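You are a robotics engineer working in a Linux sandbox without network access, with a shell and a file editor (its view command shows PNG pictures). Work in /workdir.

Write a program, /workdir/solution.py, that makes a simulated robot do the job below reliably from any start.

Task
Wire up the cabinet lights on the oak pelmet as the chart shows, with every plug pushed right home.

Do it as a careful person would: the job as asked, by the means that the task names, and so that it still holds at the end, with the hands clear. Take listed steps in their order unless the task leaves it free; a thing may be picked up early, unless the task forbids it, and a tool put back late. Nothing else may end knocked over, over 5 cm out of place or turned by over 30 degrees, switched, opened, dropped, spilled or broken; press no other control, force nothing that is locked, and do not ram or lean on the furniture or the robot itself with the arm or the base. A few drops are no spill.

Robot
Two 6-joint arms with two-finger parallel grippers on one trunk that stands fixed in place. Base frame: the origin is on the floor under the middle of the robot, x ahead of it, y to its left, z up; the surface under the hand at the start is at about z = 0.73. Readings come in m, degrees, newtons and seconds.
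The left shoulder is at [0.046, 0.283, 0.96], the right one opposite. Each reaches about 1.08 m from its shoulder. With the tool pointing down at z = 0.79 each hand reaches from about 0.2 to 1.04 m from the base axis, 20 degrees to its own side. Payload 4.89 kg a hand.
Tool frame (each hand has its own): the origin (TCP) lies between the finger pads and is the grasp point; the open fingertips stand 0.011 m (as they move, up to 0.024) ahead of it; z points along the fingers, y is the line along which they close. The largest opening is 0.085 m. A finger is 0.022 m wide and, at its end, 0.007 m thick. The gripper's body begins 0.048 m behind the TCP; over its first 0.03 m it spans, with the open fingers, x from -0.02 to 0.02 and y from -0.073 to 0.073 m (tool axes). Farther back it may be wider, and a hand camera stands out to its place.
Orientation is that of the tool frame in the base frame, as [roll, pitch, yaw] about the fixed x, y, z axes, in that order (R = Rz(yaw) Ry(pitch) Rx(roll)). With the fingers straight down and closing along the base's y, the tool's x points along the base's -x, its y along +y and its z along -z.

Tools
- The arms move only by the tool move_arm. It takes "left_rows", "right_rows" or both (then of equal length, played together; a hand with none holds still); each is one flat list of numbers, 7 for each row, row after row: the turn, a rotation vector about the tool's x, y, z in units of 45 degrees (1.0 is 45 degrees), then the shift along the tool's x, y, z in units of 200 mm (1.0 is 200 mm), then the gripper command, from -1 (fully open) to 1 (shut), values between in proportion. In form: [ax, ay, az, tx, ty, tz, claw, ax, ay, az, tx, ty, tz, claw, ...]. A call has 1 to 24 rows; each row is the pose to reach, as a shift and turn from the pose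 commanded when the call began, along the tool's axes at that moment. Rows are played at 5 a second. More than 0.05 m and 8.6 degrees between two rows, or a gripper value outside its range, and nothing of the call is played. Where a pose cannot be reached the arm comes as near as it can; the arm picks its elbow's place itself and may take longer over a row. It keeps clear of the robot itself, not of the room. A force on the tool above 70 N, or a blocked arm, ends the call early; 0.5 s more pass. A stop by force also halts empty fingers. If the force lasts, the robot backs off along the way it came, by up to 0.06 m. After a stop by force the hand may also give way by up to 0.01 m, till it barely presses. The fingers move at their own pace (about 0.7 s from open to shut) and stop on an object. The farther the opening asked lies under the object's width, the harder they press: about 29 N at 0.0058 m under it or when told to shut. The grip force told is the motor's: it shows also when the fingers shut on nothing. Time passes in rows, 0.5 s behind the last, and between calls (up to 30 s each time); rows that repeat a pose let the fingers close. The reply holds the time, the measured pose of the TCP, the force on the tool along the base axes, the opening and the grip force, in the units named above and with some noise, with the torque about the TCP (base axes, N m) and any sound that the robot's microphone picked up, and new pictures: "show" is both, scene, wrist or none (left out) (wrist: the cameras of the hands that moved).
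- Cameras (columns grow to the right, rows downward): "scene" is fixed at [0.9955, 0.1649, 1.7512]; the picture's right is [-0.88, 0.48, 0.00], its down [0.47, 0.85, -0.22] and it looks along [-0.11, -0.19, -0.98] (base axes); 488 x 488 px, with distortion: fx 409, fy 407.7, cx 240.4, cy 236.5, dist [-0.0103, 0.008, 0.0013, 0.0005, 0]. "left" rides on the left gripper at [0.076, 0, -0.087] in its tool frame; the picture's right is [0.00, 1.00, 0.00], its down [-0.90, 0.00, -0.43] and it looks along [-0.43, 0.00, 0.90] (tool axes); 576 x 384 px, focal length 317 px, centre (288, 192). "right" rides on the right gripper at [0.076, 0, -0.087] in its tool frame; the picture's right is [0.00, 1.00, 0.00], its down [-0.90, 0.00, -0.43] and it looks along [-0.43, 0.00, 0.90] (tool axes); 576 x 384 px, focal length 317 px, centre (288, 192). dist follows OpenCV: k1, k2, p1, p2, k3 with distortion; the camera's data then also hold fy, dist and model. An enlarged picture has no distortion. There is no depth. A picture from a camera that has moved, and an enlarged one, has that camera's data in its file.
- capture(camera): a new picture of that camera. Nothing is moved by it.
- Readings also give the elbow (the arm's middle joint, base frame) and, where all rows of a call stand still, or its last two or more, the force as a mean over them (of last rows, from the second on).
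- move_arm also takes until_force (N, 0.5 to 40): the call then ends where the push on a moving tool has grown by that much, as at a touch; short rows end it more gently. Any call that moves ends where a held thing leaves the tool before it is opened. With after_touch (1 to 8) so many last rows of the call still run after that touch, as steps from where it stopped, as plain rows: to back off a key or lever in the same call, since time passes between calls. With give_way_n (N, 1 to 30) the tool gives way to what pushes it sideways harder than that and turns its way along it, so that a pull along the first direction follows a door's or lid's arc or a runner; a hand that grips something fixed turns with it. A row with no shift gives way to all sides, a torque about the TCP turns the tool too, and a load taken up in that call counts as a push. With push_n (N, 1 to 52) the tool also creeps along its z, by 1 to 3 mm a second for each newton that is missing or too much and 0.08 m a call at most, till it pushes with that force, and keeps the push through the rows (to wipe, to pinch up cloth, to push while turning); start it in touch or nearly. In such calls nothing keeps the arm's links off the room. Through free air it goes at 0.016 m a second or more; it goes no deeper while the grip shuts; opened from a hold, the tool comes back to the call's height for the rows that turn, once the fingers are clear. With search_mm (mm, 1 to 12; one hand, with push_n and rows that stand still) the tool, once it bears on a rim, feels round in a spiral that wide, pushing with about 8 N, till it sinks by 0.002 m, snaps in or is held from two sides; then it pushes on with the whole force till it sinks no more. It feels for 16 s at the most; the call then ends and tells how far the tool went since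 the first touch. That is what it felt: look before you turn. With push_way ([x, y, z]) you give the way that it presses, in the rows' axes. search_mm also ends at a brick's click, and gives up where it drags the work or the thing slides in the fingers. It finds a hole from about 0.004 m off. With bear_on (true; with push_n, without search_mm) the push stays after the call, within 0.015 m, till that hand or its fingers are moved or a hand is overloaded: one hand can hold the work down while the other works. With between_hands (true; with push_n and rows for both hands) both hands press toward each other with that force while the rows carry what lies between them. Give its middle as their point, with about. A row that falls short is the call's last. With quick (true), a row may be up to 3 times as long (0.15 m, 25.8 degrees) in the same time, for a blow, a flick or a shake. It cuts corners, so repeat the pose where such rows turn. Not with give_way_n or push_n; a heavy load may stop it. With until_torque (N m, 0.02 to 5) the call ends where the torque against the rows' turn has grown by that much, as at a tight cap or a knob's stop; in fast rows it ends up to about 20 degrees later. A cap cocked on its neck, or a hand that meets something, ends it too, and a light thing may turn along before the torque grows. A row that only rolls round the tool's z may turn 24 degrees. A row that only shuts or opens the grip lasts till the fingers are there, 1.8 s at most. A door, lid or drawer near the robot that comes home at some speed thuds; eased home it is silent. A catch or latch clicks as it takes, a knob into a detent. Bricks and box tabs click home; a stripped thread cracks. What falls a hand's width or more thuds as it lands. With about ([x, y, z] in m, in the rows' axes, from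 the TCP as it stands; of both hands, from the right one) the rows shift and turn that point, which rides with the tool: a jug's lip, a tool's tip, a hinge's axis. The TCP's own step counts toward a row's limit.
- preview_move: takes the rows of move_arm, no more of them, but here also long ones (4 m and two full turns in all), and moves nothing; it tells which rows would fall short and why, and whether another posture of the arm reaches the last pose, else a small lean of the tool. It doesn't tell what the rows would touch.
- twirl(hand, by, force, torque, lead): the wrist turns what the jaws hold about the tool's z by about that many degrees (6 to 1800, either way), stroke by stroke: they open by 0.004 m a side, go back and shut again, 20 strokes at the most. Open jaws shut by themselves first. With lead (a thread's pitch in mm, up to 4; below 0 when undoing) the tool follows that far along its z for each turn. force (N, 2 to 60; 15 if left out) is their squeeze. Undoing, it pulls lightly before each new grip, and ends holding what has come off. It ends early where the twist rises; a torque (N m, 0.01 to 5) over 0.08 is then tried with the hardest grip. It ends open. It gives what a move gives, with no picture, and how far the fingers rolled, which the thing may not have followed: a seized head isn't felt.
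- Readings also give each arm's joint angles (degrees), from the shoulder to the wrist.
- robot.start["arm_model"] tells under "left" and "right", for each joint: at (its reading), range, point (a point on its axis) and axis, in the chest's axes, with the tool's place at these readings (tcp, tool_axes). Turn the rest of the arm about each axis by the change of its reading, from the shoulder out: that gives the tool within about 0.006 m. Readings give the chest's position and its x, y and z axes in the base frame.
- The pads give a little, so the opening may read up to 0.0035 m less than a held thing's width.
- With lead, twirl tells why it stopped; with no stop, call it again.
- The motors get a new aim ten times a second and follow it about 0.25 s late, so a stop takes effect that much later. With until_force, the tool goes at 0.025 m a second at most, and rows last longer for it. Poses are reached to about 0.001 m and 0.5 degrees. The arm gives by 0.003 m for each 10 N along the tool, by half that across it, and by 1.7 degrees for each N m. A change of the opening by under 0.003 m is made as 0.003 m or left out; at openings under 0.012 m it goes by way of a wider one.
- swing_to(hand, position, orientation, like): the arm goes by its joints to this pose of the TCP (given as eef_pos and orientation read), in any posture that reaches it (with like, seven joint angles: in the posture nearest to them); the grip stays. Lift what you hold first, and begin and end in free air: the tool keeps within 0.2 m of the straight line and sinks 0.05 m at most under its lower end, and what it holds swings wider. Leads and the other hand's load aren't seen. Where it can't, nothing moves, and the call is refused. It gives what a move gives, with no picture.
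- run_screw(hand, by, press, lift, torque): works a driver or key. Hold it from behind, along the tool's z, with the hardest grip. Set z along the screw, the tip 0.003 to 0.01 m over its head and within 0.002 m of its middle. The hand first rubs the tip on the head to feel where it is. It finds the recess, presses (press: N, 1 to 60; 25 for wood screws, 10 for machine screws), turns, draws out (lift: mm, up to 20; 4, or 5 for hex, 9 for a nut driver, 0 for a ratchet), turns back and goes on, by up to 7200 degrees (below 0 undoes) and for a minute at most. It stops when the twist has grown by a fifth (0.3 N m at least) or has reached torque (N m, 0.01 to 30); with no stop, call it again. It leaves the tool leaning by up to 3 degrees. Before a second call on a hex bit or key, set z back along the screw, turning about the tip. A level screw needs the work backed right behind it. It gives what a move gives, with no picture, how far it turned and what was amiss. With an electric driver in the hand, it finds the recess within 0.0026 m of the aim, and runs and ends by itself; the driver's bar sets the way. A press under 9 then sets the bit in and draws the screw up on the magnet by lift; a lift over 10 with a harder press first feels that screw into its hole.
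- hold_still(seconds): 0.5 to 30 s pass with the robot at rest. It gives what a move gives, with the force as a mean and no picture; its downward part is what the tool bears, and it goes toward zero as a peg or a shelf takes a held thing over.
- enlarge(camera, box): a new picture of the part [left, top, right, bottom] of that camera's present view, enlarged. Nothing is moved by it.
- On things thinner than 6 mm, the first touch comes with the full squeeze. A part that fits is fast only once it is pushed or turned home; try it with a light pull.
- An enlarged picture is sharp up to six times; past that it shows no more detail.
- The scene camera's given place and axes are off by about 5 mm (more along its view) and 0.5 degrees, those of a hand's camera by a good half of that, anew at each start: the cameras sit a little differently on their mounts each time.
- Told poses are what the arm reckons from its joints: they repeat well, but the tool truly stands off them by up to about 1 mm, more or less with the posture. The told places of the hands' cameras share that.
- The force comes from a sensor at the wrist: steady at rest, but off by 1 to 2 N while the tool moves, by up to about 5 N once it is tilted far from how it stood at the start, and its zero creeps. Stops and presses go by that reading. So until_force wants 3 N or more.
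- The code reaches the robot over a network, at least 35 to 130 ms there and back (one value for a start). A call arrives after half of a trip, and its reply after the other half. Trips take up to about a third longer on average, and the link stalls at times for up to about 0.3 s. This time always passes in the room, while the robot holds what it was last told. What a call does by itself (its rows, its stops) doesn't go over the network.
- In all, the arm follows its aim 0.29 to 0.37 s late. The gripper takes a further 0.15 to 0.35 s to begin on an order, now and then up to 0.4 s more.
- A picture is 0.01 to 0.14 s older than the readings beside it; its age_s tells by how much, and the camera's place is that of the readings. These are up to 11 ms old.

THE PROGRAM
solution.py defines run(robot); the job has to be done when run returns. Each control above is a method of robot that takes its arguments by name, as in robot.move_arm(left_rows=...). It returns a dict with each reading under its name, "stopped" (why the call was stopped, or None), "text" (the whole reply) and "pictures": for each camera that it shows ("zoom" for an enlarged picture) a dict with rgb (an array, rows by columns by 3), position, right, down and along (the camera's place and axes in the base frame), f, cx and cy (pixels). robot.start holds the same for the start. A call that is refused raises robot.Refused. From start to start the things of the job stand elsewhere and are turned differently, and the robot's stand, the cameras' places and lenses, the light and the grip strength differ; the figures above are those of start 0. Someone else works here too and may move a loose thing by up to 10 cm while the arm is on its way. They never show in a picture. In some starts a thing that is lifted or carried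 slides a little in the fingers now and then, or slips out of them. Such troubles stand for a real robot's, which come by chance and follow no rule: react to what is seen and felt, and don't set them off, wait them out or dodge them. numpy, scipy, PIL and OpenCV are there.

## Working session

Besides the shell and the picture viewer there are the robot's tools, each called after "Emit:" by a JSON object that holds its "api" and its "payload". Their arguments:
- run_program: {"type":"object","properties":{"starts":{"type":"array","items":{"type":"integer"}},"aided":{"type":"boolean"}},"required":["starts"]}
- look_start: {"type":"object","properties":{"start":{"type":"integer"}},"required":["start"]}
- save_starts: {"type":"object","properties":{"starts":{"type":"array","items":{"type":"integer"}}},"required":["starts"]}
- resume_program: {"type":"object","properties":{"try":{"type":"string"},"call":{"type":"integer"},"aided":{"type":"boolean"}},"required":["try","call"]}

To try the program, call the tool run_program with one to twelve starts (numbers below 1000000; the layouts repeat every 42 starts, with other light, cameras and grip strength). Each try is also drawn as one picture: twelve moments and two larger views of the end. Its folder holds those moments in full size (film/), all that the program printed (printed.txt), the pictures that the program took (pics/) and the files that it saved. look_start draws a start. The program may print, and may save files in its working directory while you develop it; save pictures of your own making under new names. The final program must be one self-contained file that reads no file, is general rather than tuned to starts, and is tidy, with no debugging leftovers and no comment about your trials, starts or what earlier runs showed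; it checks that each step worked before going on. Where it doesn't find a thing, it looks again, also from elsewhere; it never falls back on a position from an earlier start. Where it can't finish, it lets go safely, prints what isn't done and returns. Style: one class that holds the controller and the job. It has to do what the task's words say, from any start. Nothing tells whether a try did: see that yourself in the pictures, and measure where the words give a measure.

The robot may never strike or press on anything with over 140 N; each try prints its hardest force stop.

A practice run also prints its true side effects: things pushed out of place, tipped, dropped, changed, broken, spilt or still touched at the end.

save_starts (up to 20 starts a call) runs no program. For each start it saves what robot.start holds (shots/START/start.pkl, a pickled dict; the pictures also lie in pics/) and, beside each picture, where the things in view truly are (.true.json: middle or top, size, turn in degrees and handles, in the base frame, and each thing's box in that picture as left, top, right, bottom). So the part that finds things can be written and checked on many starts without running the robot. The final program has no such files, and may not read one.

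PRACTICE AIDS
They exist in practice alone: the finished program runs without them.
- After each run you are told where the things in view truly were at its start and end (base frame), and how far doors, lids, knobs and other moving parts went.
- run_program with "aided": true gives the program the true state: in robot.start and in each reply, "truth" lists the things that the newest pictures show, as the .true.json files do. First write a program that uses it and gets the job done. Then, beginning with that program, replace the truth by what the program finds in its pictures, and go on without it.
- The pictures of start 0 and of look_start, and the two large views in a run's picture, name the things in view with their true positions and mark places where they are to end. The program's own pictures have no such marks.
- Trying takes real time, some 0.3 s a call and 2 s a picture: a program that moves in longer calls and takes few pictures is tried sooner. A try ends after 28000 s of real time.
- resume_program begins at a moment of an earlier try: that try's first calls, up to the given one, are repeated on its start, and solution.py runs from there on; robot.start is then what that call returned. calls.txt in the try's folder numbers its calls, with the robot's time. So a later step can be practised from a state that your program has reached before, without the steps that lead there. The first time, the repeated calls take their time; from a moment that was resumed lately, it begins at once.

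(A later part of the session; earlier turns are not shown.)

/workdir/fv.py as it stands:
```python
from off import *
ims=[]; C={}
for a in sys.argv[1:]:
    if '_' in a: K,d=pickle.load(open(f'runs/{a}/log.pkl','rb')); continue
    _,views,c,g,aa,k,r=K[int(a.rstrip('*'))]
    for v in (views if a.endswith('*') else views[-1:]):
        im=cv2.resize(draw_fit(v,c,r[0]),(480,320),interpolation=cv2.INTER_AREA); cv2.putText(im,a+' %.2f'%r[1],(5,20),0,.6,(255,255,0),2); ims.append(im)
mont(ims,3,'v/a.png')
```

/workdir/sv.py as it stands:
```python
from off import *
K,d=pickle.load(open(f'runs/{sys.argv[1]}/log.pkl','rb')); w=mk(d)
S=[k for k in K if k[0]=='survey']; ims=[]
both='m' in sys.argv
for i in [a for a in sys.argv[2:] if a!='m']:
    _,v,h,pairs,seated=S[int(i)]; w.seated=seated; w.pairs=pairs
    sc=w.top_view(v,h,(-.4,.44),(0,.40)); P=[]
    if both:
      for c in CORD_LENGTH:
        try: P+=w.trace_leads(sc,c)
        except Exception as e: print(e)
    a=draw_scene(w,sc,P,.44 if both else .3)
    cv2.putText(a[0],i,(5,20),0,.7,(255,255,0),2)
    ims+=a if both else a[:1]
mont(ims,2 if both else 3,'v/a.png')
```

```bash
cd /workdir && grep -E "^ held|^SLID|NOSNAP|NOTHOME|inspect 3" runs/014_start146/out.txt | grep -B1 -A7 "NOSNAP" | cut -c1-100 | head -22; for s in 138 139; do grep -E "^ took|^ held|^SLID|NOSNAP" runs/014_start$s/out.txt | grep -B2 "NOSNAP" | cut -c1-100; done; for s in 137 142 143; do grep -B3 -A3 "^SLID" runs/014_start$s/out.txt | grep -E "took|fit|#"| cut -c1-200; done
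```

```text
 held [12.4  0.  20.1] [180.    0.1   0. ] 44
NOSNAP [-4.3  1.1  2.7] [-0.8  0.9 -0.6] False [3.  0.7 2.7] [ 0.2 -1.3 -0. ] False
NOTHOME 3 [-3.   0.1  0.7] [-2.1  1.5 -0.7] 50
NOSNAP [-3.  -0.8  0.2] [ 0.   0.4 -0.1] False [0.  0.4 2. ] [-0.1 -0.4 -0. ] False
NOTHOME 3 [-3.3  0.3  1.2] [-1.6  3.  -1.2] 56
NOSNAP [-3.3 -1.1  0.3] [ 0.1  0.1 -0.2] False [-0.3 -0.1  2. ] [-0.1 -0.5 -0.1] False
 inspect 3 [ 0.8 -0.2  2.4] [-4.8  8.3 -0.1] 59
 held [ 4.4 -0.  19.6] [180.    0.1   0. ] 66
 held [ 5.5 -0.  19.3] [180.    0.4   0. ] 76
 held [ 6.   0.  19.5] [180.    0.3   0. ] 86
 held [ 5.4  0.  21.8] [180.   0.   0.] 96
 held [11.6 -0.  19.5] [180.    0.4   0. ] 106
 held [ 6.4 -0.  19.2] [180.    0.3   0. ] 117
NOTHOME 3 [-3.2 -0.1  0.6] [-2.1  2.8 -0.5] 135
NOSNAP [-3.2 -0.9 -0.3] [ 0.1  0.2 -0. ] False [ 1.  -0.4  0.6] [-0.3 -0.3  0.1] False
NOTHOME 3 [-3.1 -0.1  1.3] [-2.1  1.3 -0.3] 141
NOSNAP [-3.1 -1.   0.9] [-0.1  0.3  0.1] False [-0.1  0.2  0.7] [ 0.1 -0.6  0.3] False
 inspect 3 [0.9 0.1 2.1] [-3.4  8.8 -0.6] 144
 took 5.1 True [ 5.1 -0.  19.7] [180.   -0.1   0. ] 0.0124 retreat
 held [ 4.1 -0.  18.7] [180.    0.2   0. ] 81
NOSNAP [-10.6  -0.3   2.8] [ 0.  -0.5  0.8] False [-0.6 -0.   3.7] [ 0.  -0.6  0.1] False
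 held [ 3.9  0.  18.7] [180.   -0.9   0. ] 66
 held [ 4.7  0.  19. ] [180.   -1.5   0. ] 67
NOSNAP [-8.9  0.3  5. ] [ 0.1 -0.8 -0.7] False [-8.6 -0.   5.2] [0.3 0.7 0.1] False
--
 took 8.5 True [ 5.8 -0.  22.3] [180.   -0.2   0. ] 0.0124 retreat
 held [ 6.3 -0.  22. ] [180.   -0.3   0. ] 103
NOSNAP [-4.8 -0.1  0.6] [-0.1  0.5  0. ] False [-4.6 -0.2  0.9] [0.2 1.1 0.3] False
  fit 99 2 [723.   83.6 736.3] [ 0.1  0.  82.5] 0.61 | tool [ 5.9 -0.3 47.3] [-179.8   -0.    -0. ]
 took 6.7 True [ 6.3  0.  22.5] [180.    0.2   0. ] 0.0124 retreat
  fit 100 1 [619.4 223.8 783.1] [  1.5  -0.6 178.3] 0.0 | tool [ 8.9  0.1 23.7] [-179.7    0.4    1.7]
   # 448 707.9 left {'until_force': 4} stopped in row 19 (left hand): the force on the tool changed by as much as  [0.6914, 0.133, 0.7647] [179.8, 0.2, 180.0] [0.7, 0.1, 1.9] 0.0124 {'stopped in row 1
  fit 71 2 [767.7 135.9 736.7] [   0.1   -0.  -120.6] 0.98 | tool [ 5.9  0.1 47.7] [-179.9    0.    -0.1]
 took 6.1 True [ 5.8  0.  22.8] [180.   0.   0.] 0.0123 retreat
  fit 72 1 [620.  260.9 784.2] [ -0.3  -0.5 179.3] 0.71 | tool [ 8.7 -0.3 23.7] [179.8   0.3   0.7]
  fit 95 2 [602.1 307.4 735.9] [-0.2 -0.  69.5] 0.97 | tool [ 5.6 -0.2 47.4] [179.7  -0.2  -0.2]
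 took 6.9 True [ 5.8 -0.  22.4] [180.   -0.3   0. ] 0.0124 retreat
  fit 96 1 [677.1 151.3 784.7] [-0.2 -0.1  0.1] 0.0 | tool [ 5.7 -0.1 23. ] [-180.    -0.4   -0. ]
   # 353 564.7 left {} stopped in row 2 (left hand): the held thing left the tool; the commanded p [0.6713, 0.1516, 0.8053] [179.7, -0.5, 0.8] [-0.2, 0.1, -1.1] 0.0127 {'stopped in row 2 (left hand)':
   # 354 568.1 left {'until_force': 4} stopped in row 13 (left hand): the force on the tool changed by as much as  [0.6713, 0.152, 0.7622] [179.6, -0.4, 2.5] [-0.5, -0.4, 0.7] 0.0127 {'stopped in row 
```

```bash
cd /workdir && python3 fv.py 014_start146 44 48 142 014_start138 81 85 014_start139 66 67 71 014_start137 100 014_start142 72 014_start143 95 96
```

```text
(no output)
```

View /workdir/v/a.png

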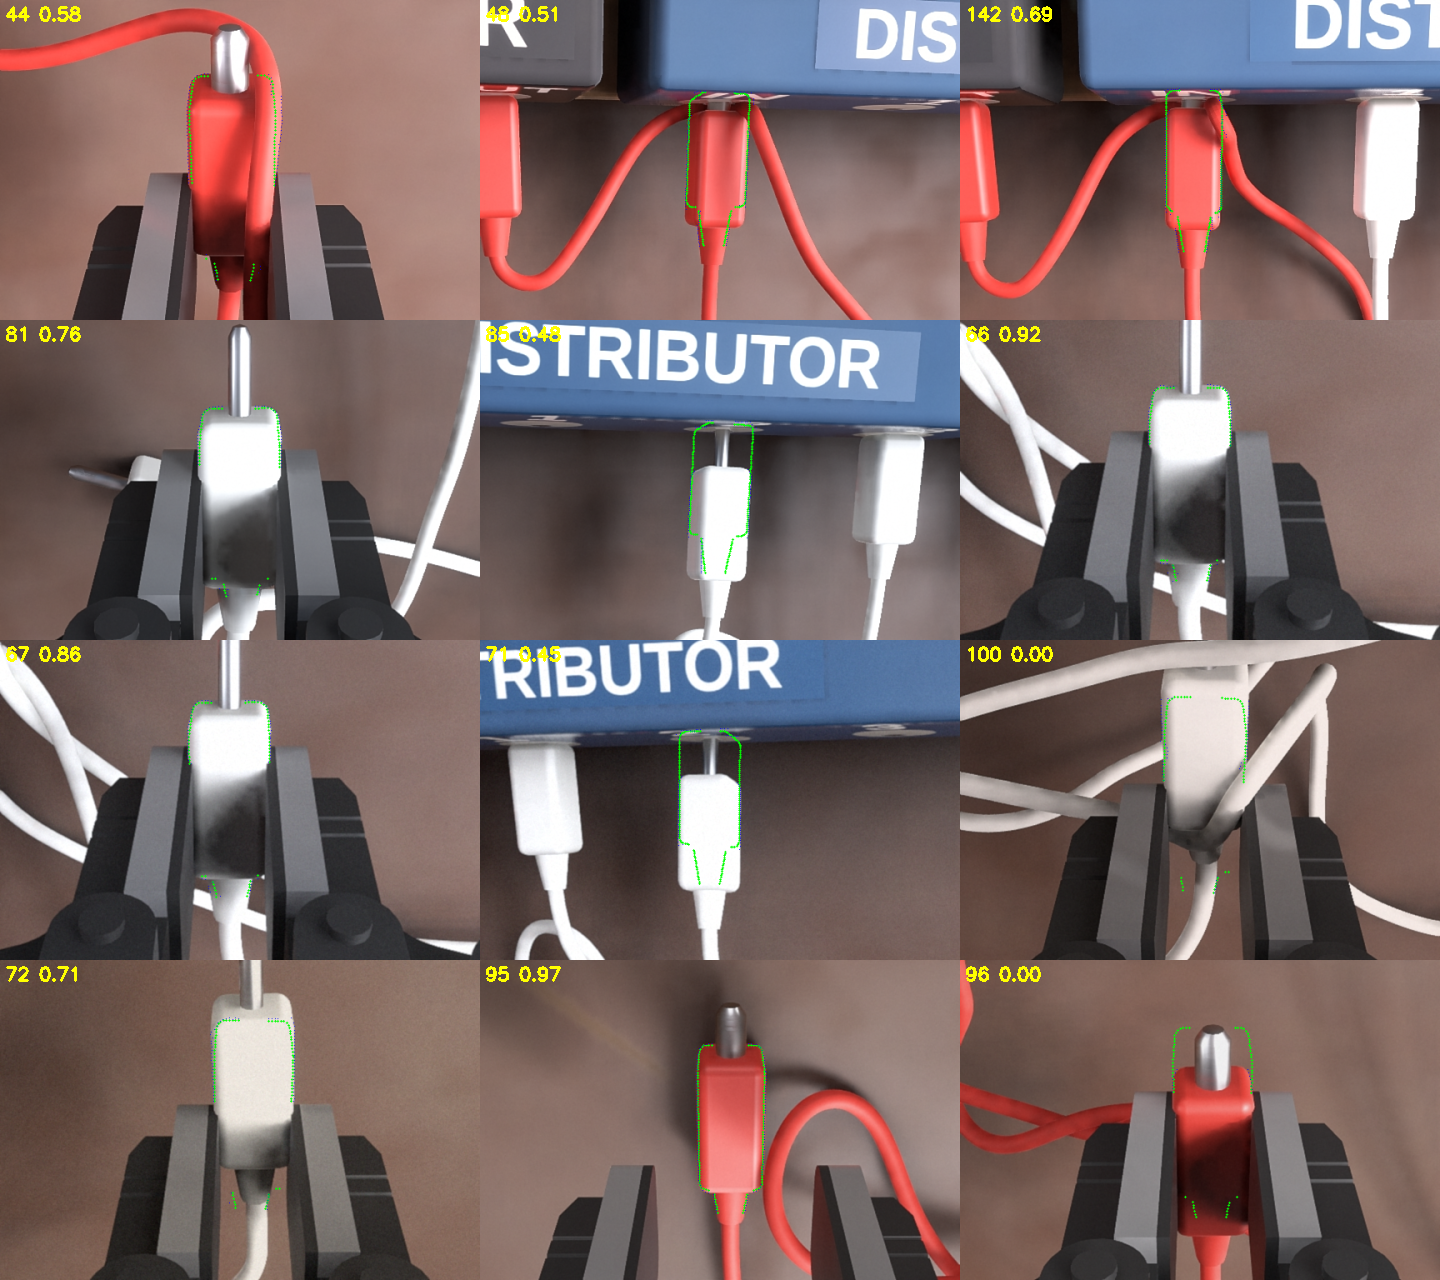

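```bash
cd /workdir && for s in 137 138 139; do grep -E "^survey|^TOW|until_force': 5|caught|alone" runs/014_start$s/out.txt | sed -E 's/the force on the tool changed by as much as//; s/\{.stopped.*//' | grep -B4 -A1 "caught" | cut -c1-170; done; python3 sv.py 014_start137 3 4 5; cp v/a.png v/b.png;  python3 sv.py 014_start138 4 5 6; cp v/a.png v/c.png; python3 sv.py 014_start139 4 5 6; python3 -c "
import cv2,numpy as np
cv2.imwrite('v/a.png',np.vstack([cv2.imread('v/b.png'),cv2.imread('v/c.png'),cv2.imread('v/a.png')]))"
```

```text
survey 2 left call 159 t 191.6 [2, 3]
survey 3 right call 186 t 237.1 [0, 2, 3]
TOW right [-246.   94.] [-328.  194.] 1.8
   # 192 256.1 right {'until_force': 5} stopped in row 3 (right hand):   [0.6543, -0.2162, 0.796] [179.8, -0.7, 179.5] [-6.0, 1.2, -4.5] 0.0019 
PRINT Trying again: the cord is caught.
survey 4 right call 203 t 264.9 [0, 2, 3]
survey 6 right call 259 t 364.1 [0, 1, 2, 3, 6, 7]
survey 7 left call 288 t 417.6 [0, 1, 2, 3, 6, 7, 9]
TOW left [131.  85.] [137. 239.] 15.0
   # 294 434.6 left {'until_force': 5} stopped in row 3 (left hand):  w [0.6947, 0.1096, 0.7927] [179.8, -0.8, -177.4] [-6.3, -1.8, -7.6] 0.002 
PRINT Trying again: the cord is caught.
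survey 8 left call 305 t 442.9 [0, 1, 2, 3, 6, 7, 9]
survey 5 right call 238 t 352.0 [0, 1, 2, 3, 8]
survey 6 left call 266 t 400.1 [0, 1, 2, 3, 4, 8]
TOW left [204.  71.] [ 82. 118.] 2.1
   # 272 418.8 left {'until_force': 5} stopped in row 3 (left hand):  w [0.6265, 0.181, 0.7839] [-179.7, -0.7, 165.7] [-5.9, -0.7, -12.2] 0.0016 
PRINT Trying again: the cord is caught.
survey 7 left call 283 t 426.6 [0, 1, 2, 3, 4, 8]
```

View /workdir/v/a.png

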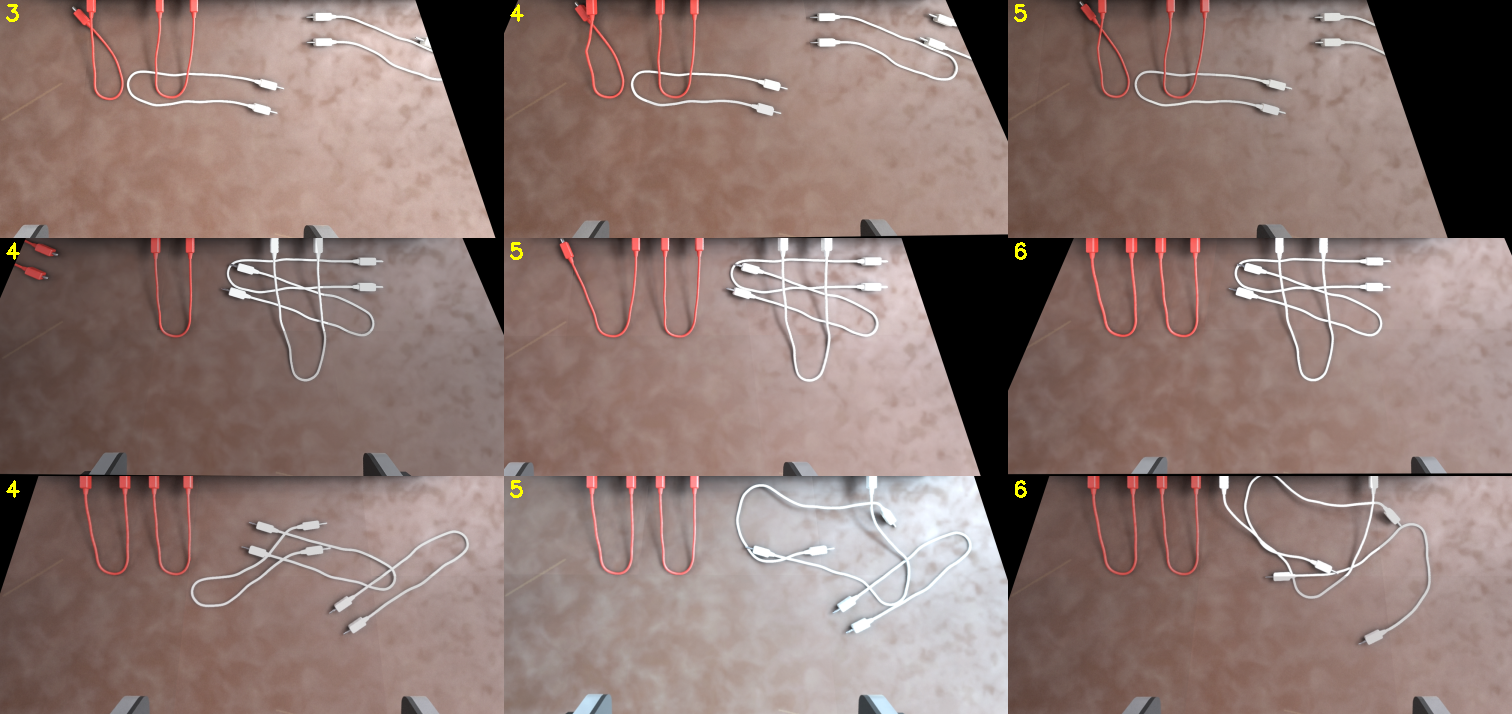

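```bash
cd /workdir && wc -l src/*.py dev_head.py e7.py && cat src/00_head.py src/05_shapes.py
```

```text
  148 src/00_head.py
  133 src/05_shapes.py
  204 src/10_motion.py
  191 src/20_pelmet.py
  193 src/30_leads.py
  333 src/40_handling.py
  129 src/50_job.py
   27 dev_head.py
   34 e7.py
 1392 total
"""Wire up the cabinet lights: read the chart, then plug in each lead, one end after the other."""
import functools
import itertools
from types import SimpleNamespace as Record

import cv2
import numpy as np
from scipy import ndimage
from scipy.optimize import least_squares
from scipy.spatial import cKDTree
from scipy.spatial.transform import Rotation

HANDS = ("left", "right")
UP = np.array([0.0, 0.0, 1.0])
TABLE = 0.73  # about; measured once the sockets are found

# The hand (m).
FULL_OPENING = 0.085
FINGERTIP = 0.024  # ahead of the TCP when nearly shut
PAD = 0.011  # half a finger's width
CAMERA_PLACE = np.array([0.076, 0.0, -0.087])
CAMERA_AXES = np.array([[0.0, -0.903, -0.43], [1.0, 0.0, 0.0], [0.0, -0.43, 0.903]])
CAMERA_SIZE = np.array([576, 384])
CAMERA_FOCUS = 317
CLEAR_SIGHT = np.array([-0.24, 0.0, 0.97])  # the middle of what the camera sees past the fingers
ARM_CLEARANCE = 0.078  # from a link's axis to the chart
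HAND_CLEARANCE = 0.19  # from one hand to the other
ARM_GIVE = 0.0003  # for each newton
WRIST_GIVE = np.radians(1.7)  # for each newton metre

# The workplace (m, along the pelmet from the middle of its sockets, and out from its face).
WORK_ALONG = (-0.48, 0.45)
WORK_OUT = (0.003, 0.41)
ARM_ALONG = 0.57  # a wall stands past the last lamp

# The parts (m).
SOCKETS = 10
SOCKET_HEIGHT = 0.030
RING_RADIUS = 0.0095
UNIT_HEIGHT = 0.060
LAMP_RADIUS = 0.023
LAMP_SETBACK = 0.034
CHART_HEIGHT = 0.305
BODY = np.array([0.013, 0.006, 0.006])  # half sizes of a plug's body; x runs toward the pin
BODY_ROUNDING = 0.0015
BLOOM = 0.00022  # a bright plug looks this much wider on each side
BOOT_LENGTH = 0.010
PIN_LENGTH = {"red": 0.010, "white": 0.014}
PIN_RADIUS = {"red": 0.0025, "white": 0.0016}
CORD_LENGTH = {"red": 0.29, "white": 0.44}
CORD_RADIUS = 0.0018

PIXEL = 0.0005  # of rectified pictures (m)
STRIDE = 0.003  # between the points of a traced cord (m)
CERTAIN = 20  # the margin in cost by which a pairing of plugs has to beat the next best
TOW_COST = 8  # what dragging a plug into the open costs, against gripping it where it lies


def unit(v):
    return v / np.linalg.norm(v, axis=-1, keepdims=True)


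def turn(vector):
    """The rotation matrix of a rotation vector."""
    return Rotation.from_rotvec(vector).as_matrix()


def swing(a, b):
    """The shortest rotation vector that takes direction a to direction b."""
    axis = np.cross(a, b)
    return axis * np.arctan2(np.linalg.norm(axis), a @ b) / (np.linalg.norm(axis) + 1e-12)


def heading(v):
    return np.arctan2(v[1], v[0])


def wrap(angle):
    return (angle + np.pi) % (2 * np.pi) - np.pi


def downward(yaw, pitch=0.0, roll=0.0):
    """Tool axes with the fingers down and x at this heading, then leant about its y and x."""
    return turn(yaw * UP) @ np.diag([1.0, -1.0, -1.0]) @ turn([roll, 0, 0]) @ turn([0, pitch, 0])


def project(view, points):
    local = (points - view.position) @ view.axes
    return local[..., :2] / np.maximum(local[..., 2:], 1e-3) * view.f + view.centre


def rays(view, pixels):
    flat = (pixels - view.centre) / view.f
    return unit(np.concatenate([flat, np.ones_like(flat[..., :1])], -1) @ view.axes.T)


def seen_at(view, points, height):
    """Where the lines of sight through these points meet a level plane."""
    sight = points - view.position
    return view.position + sight * (height - view.position[2]) / sight[..., 2:]


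def remounted(view, mount):
    """The view with its camera turned by mount[:3] and shifted by mount[3:]."""
    return Record(**{**vars(view), "position": view.position + view.axes @ mount[3:],
                     "axes": view.axes @ turn(mount[:3])})


def sample(image, pixels):
    return cv2.remap(image, pixels.astype(np.float32), None, cv2.INTER_LINEAR)


def sheet(origin, across, columns, along, rows, step=PIXEL):
    """A grid of points on a plane, to rectify a picture on."""
    a, b = np.meshgrid(np.arange(*columns, step), np.arange(*rows, step))
    return origin + a[..., None] * across + b[..., None] * along


def peaks(image, template, least):
    """Row, column and score of the places that look like the template, best first."""
    score = cv2.matchTemplate(image, template, cv2.TM_CCOEFF_NORMED)
    half = len(template) // 2
    found = np.argwhere((score > least) & (score == ndimage.maximum_filter(score, 2 * half)))
    return sorted(((i + half, j + half, score[i, j]) for i, j in found), key=lambda p: -p[2])


def depth_inside(mask):
    """How far each pixel of a rectified mask lies from the mask's edge."""
    return cv2.distanceTransform(np.pad(mask, 1).astype(np.uint8), cv2.DIST_L2, 5)[1:-1, 1:-1] * PIXEL


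def morph(mask, operation, size):
    return cv2.morphologyEx(mask.astype(np.uint8), operation, cv2.getStructuringElement(cv2.MORPH_ELLIPSE, (size, size))) > 0


def is_blue(rgb):
    return rgb[..., 2] > 1.25 * rgb[..., 0].astype(np.float32) + 10


def whiteness(rgb):
    return rgb[..., 1:].astype(np.float32).mean(-1)


def redness(rgb):
    r, g, b = np.moveaxis(rgb.astype(np.float32), -1, 0)
    return 255 * (r - g - np.maximum(g - b, 0)) / (r + g + 20)


def box_corners(xs, ys, zs):
    return np.array(list(itertools.product(xs, ys, zs)))


def finger_boxes(opening):
    """The corners of two boxes round the fingers, in the tool's frame."""
    tip = np.interp(opening, [0.03, FULL_OPENING], [FINGERTIP, 0.013])
    return [box_corners((-PAD, PAD), side * (opening / 2 + np.array([-0.001, 0.02])), (-0.02, tip)) for side in (-1, 1)]


@functools.cache
def plug_parts(colour):
    """Points whose convex hulls are a plug's body, boot and pin, and the start of its cord."""
    angle = np.linspace(0, 2 * np.pi, 24, endpoint=False)

    def lathe(*profile):
        return np.vstack([np.c_[np.full(24, x), r * np.cos(angle), r * np.sin(angle)] for x, r in profile])

    ball = BODY_ROUNDING * lathe(*zip(np.cos(angle[:13]), np.sin(angle[:13])))
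    corners = box_corners(*np.outer(BODY - BODY_ROUNDING, [-1, 1]))
    tail, tip, radius = -BODY[0] - BOOT_LENGTH, BODY[0] + PIN_LENGTH[colour], PIN_RADIUS[colour]
    return {"body": np.vstack([corner + ball[(ball * corner > -1e-12).all(1)] for corner in corners]),
            "boot": lathe((-BODY[0], 0.004), (tail, 0.0023)),
            "pin": lathe((BODY[0], radius), (tip - 0.002, radius), (tip, radius - 0.0008)),
            "cord": lathe((tail, 0.0023), (tail - 0.004, 0.0023))}


def placed(points, pose):
    return pose[0] + points @ pose[1].T


def compose(outer, inner):
    return placed(inner[0], outer), outer[1] @ inner[1]


def inverse(pose):
    return -pose[0] @ pose[1], pose[1].T


def squared(hold):
    """A plug's pose in the tool's frame once the pads have centred it and lie flat on its sides."""
    pin = unit(hold[1][:, 0] * [1, 0, 1])
    side = np.array([0, -np.sign(pin[0]), 0])
    return hold[0] * [1, 0, 1], np.transpose([pin, side, np.cross(pin, side)])


def hull(pixels):
    return cv2.convexHull(pixels.astype(np.float32), returnPoints=False).ravel()


def outside_by(pixels, cloud):
    """How far these pixels lie outside the convex hull of a cloud of pixels."""
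    corners = cloud[hull(cloud)]
    normals = unit((np.roll(corners, -1, 0) - corners) @ [[0, -1], [1, 0]] + 1e-12)
    return (pixels @ normals.T - (corners * normals).sum(1)).max(1)


def outline(view, points, pose, spacing=0.0005):
    """Evenly spaced points of a convex part that lie on its outline, and the outward normals there."""
    pixels = project(view, placed(points, pose))
    order = hull(pixels)
    order = np.r_[order, order[0]]
    run = np.r_[0, np.cumsum(np.linalg.norm(np.diff(pixels[order], axis=0), axis=1))]
    at = np.arange(0, run[-1], spacing * view.f / np.linalg.norm(pose[0] - view.position))
    rim = np.transpose([np.interp(at, run, column) for column in points[order].T])
    sides = np.diff(pixels[order], axis=0)[np.searchsorted(run, at, "right") - 1]
    return rim, unit(sides @ [[0, -1], [1, 0]])


def plug_edges(view, colour, pose, reach):
    """For points on the plug's outline: the nearest strong edge in the picture, and its weight."""
    parts = plug_parts(colour)
    scale = view.f / np.linalg.norm(pose[0] - view.position)
    offsets = np.linspace(-1.5 * reach, 1.5 * reach, 61)
    step = offsets[1] - offsets[0]
    found = []
    for name in ("body", "boot"):
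        rim, normals = outline(view, parts[name], pose)
        pixels = project(view, placed(rim, pose))
        keep = ((pixels > 4) & (pixels < np.array(view.rgb.shape[1::-1]) - 5)).all(1)
        for other in set(parts) - {name}:
            keep &= outside_by(pixels, project(view, placed(parts[other], pose))) > 0.0007 * scale
        behind = placed(rim, compose(inverse(view.tool), pose))[:, 0] < PAD + 0.001
        for finger in finger_boxes(view.opening):
            keep &= ~behind | (outside_by(pixels, project(view, placed(finger, view.tool))) > 0.0003 * scale)
        if not keep.any():
            continue
        rim, normals, pixels = rim[keep], normals[keep], pixels[keep] + normals[keep] * BLOOM * scale
        rgb = sample(view.rgb.astype(np.float32), pixels[:, None] + normals[:, None] * offsets[:, None] * scale)
        tone = rgb[..., 0] - rgb[..., 1] if colour == "red" else whiteness(rgb)
        slope = -ndimage.gaussian_filter1d(tone, max(0.00012, 0.7 / scale) / step, order=1)
        summit = slope * (slope == ndimage.maximum_filter1d(slope, 5))
        best = (summit * np.exp(-0.5 * (offsets / reach) ** 2)).argmax(1)
        weight = np.clip(slope[np.arange(len(best)), best] / step / 40000, 0, 1)
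        found.append((rim, normals / scale, pixels + normals * offsets[best, None] * scale, weight))
    return [np.concatenate(column) for column in zip(*found)]


def fit_plug(views, colour, guess, freedom, reach=0.002):
    """Fit a plug's outline to pictures. freedom: how far it may shift (mm) and turn (degrees) on its
    own axes. Returns its pose, and how much of its sides or of its ends (the lesser) lies on clear edges."""
    units = np.multiply(freedom, [0.001] * 3 + [np.pi / 180] * 3)

    def pose(x):
        return compose(guess, (x[:3] * units[:3], turn(x[3:6] * units[3:])))

    def errors(x):
        return np.concatenate([((project(view, placed(rim, pose(x))) - edge) * normals).sum(1) + BLOOM * (1 + swell / 4)
                               for (view, (rim, normals, edge, _)), swell in zip(edges, x[6:])])

    x = np.zeros(6 + len(views))
    for near in (reach, 0.7 * reach, 0.001, 0.0007):
        edges = [(view, found) for view in views if (found := plug_edges(view, colour, pose(x), near))]
        if not edges:
            return guess, 0.0
        rim, _, _, weight = map(np.concatenate, zip(*(found for _, found in edges)))
        x = least_squares(lambda x: np.r_[weight * np.arctan(errors(x) / (0.5 * near)), x], x).x
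    clear = (abs(errors(x)) < 0.0005) & (weight > 0.4)
    at_end = abs(abs(rim[:, 0]) - BODY[0]) < 0.0005
    return pose(x), min(clear[part].sum() / (part.sum() + 1) for part in (at_end, ~at_end))


def gripper_clearance(points, pose, opening):
    """The least distance from these points to the fingers, their linkage and the hand's camera."""
    x, y, z = ((points - pose[0]) @ pose[1]).T
    up = FINGERTIP - z
    thick = np.interp(up, [0.025, 0.035, 0.039, 0.09, 0.1], [PAD, 0.014, 0.02, 0.02, 0.045])
    wide = opening / 2 + np.interp(up, [0.004, 0.006, 0.03, 0.045, 0.056, 0.09], [0.008, 0.0135, 0.018, 0.032, 0.037, 0.058])
    fingers = np.maximum.reduce([abs(x) - thick, abs(y) - wide, -up])
    camera = np.maximum.reduce([abs(x - 0.07) - 0.03, abs(y) - 0.03, 0.09 - up])
    return np.minimum(fingers, camera).min(initial=1.0)
```

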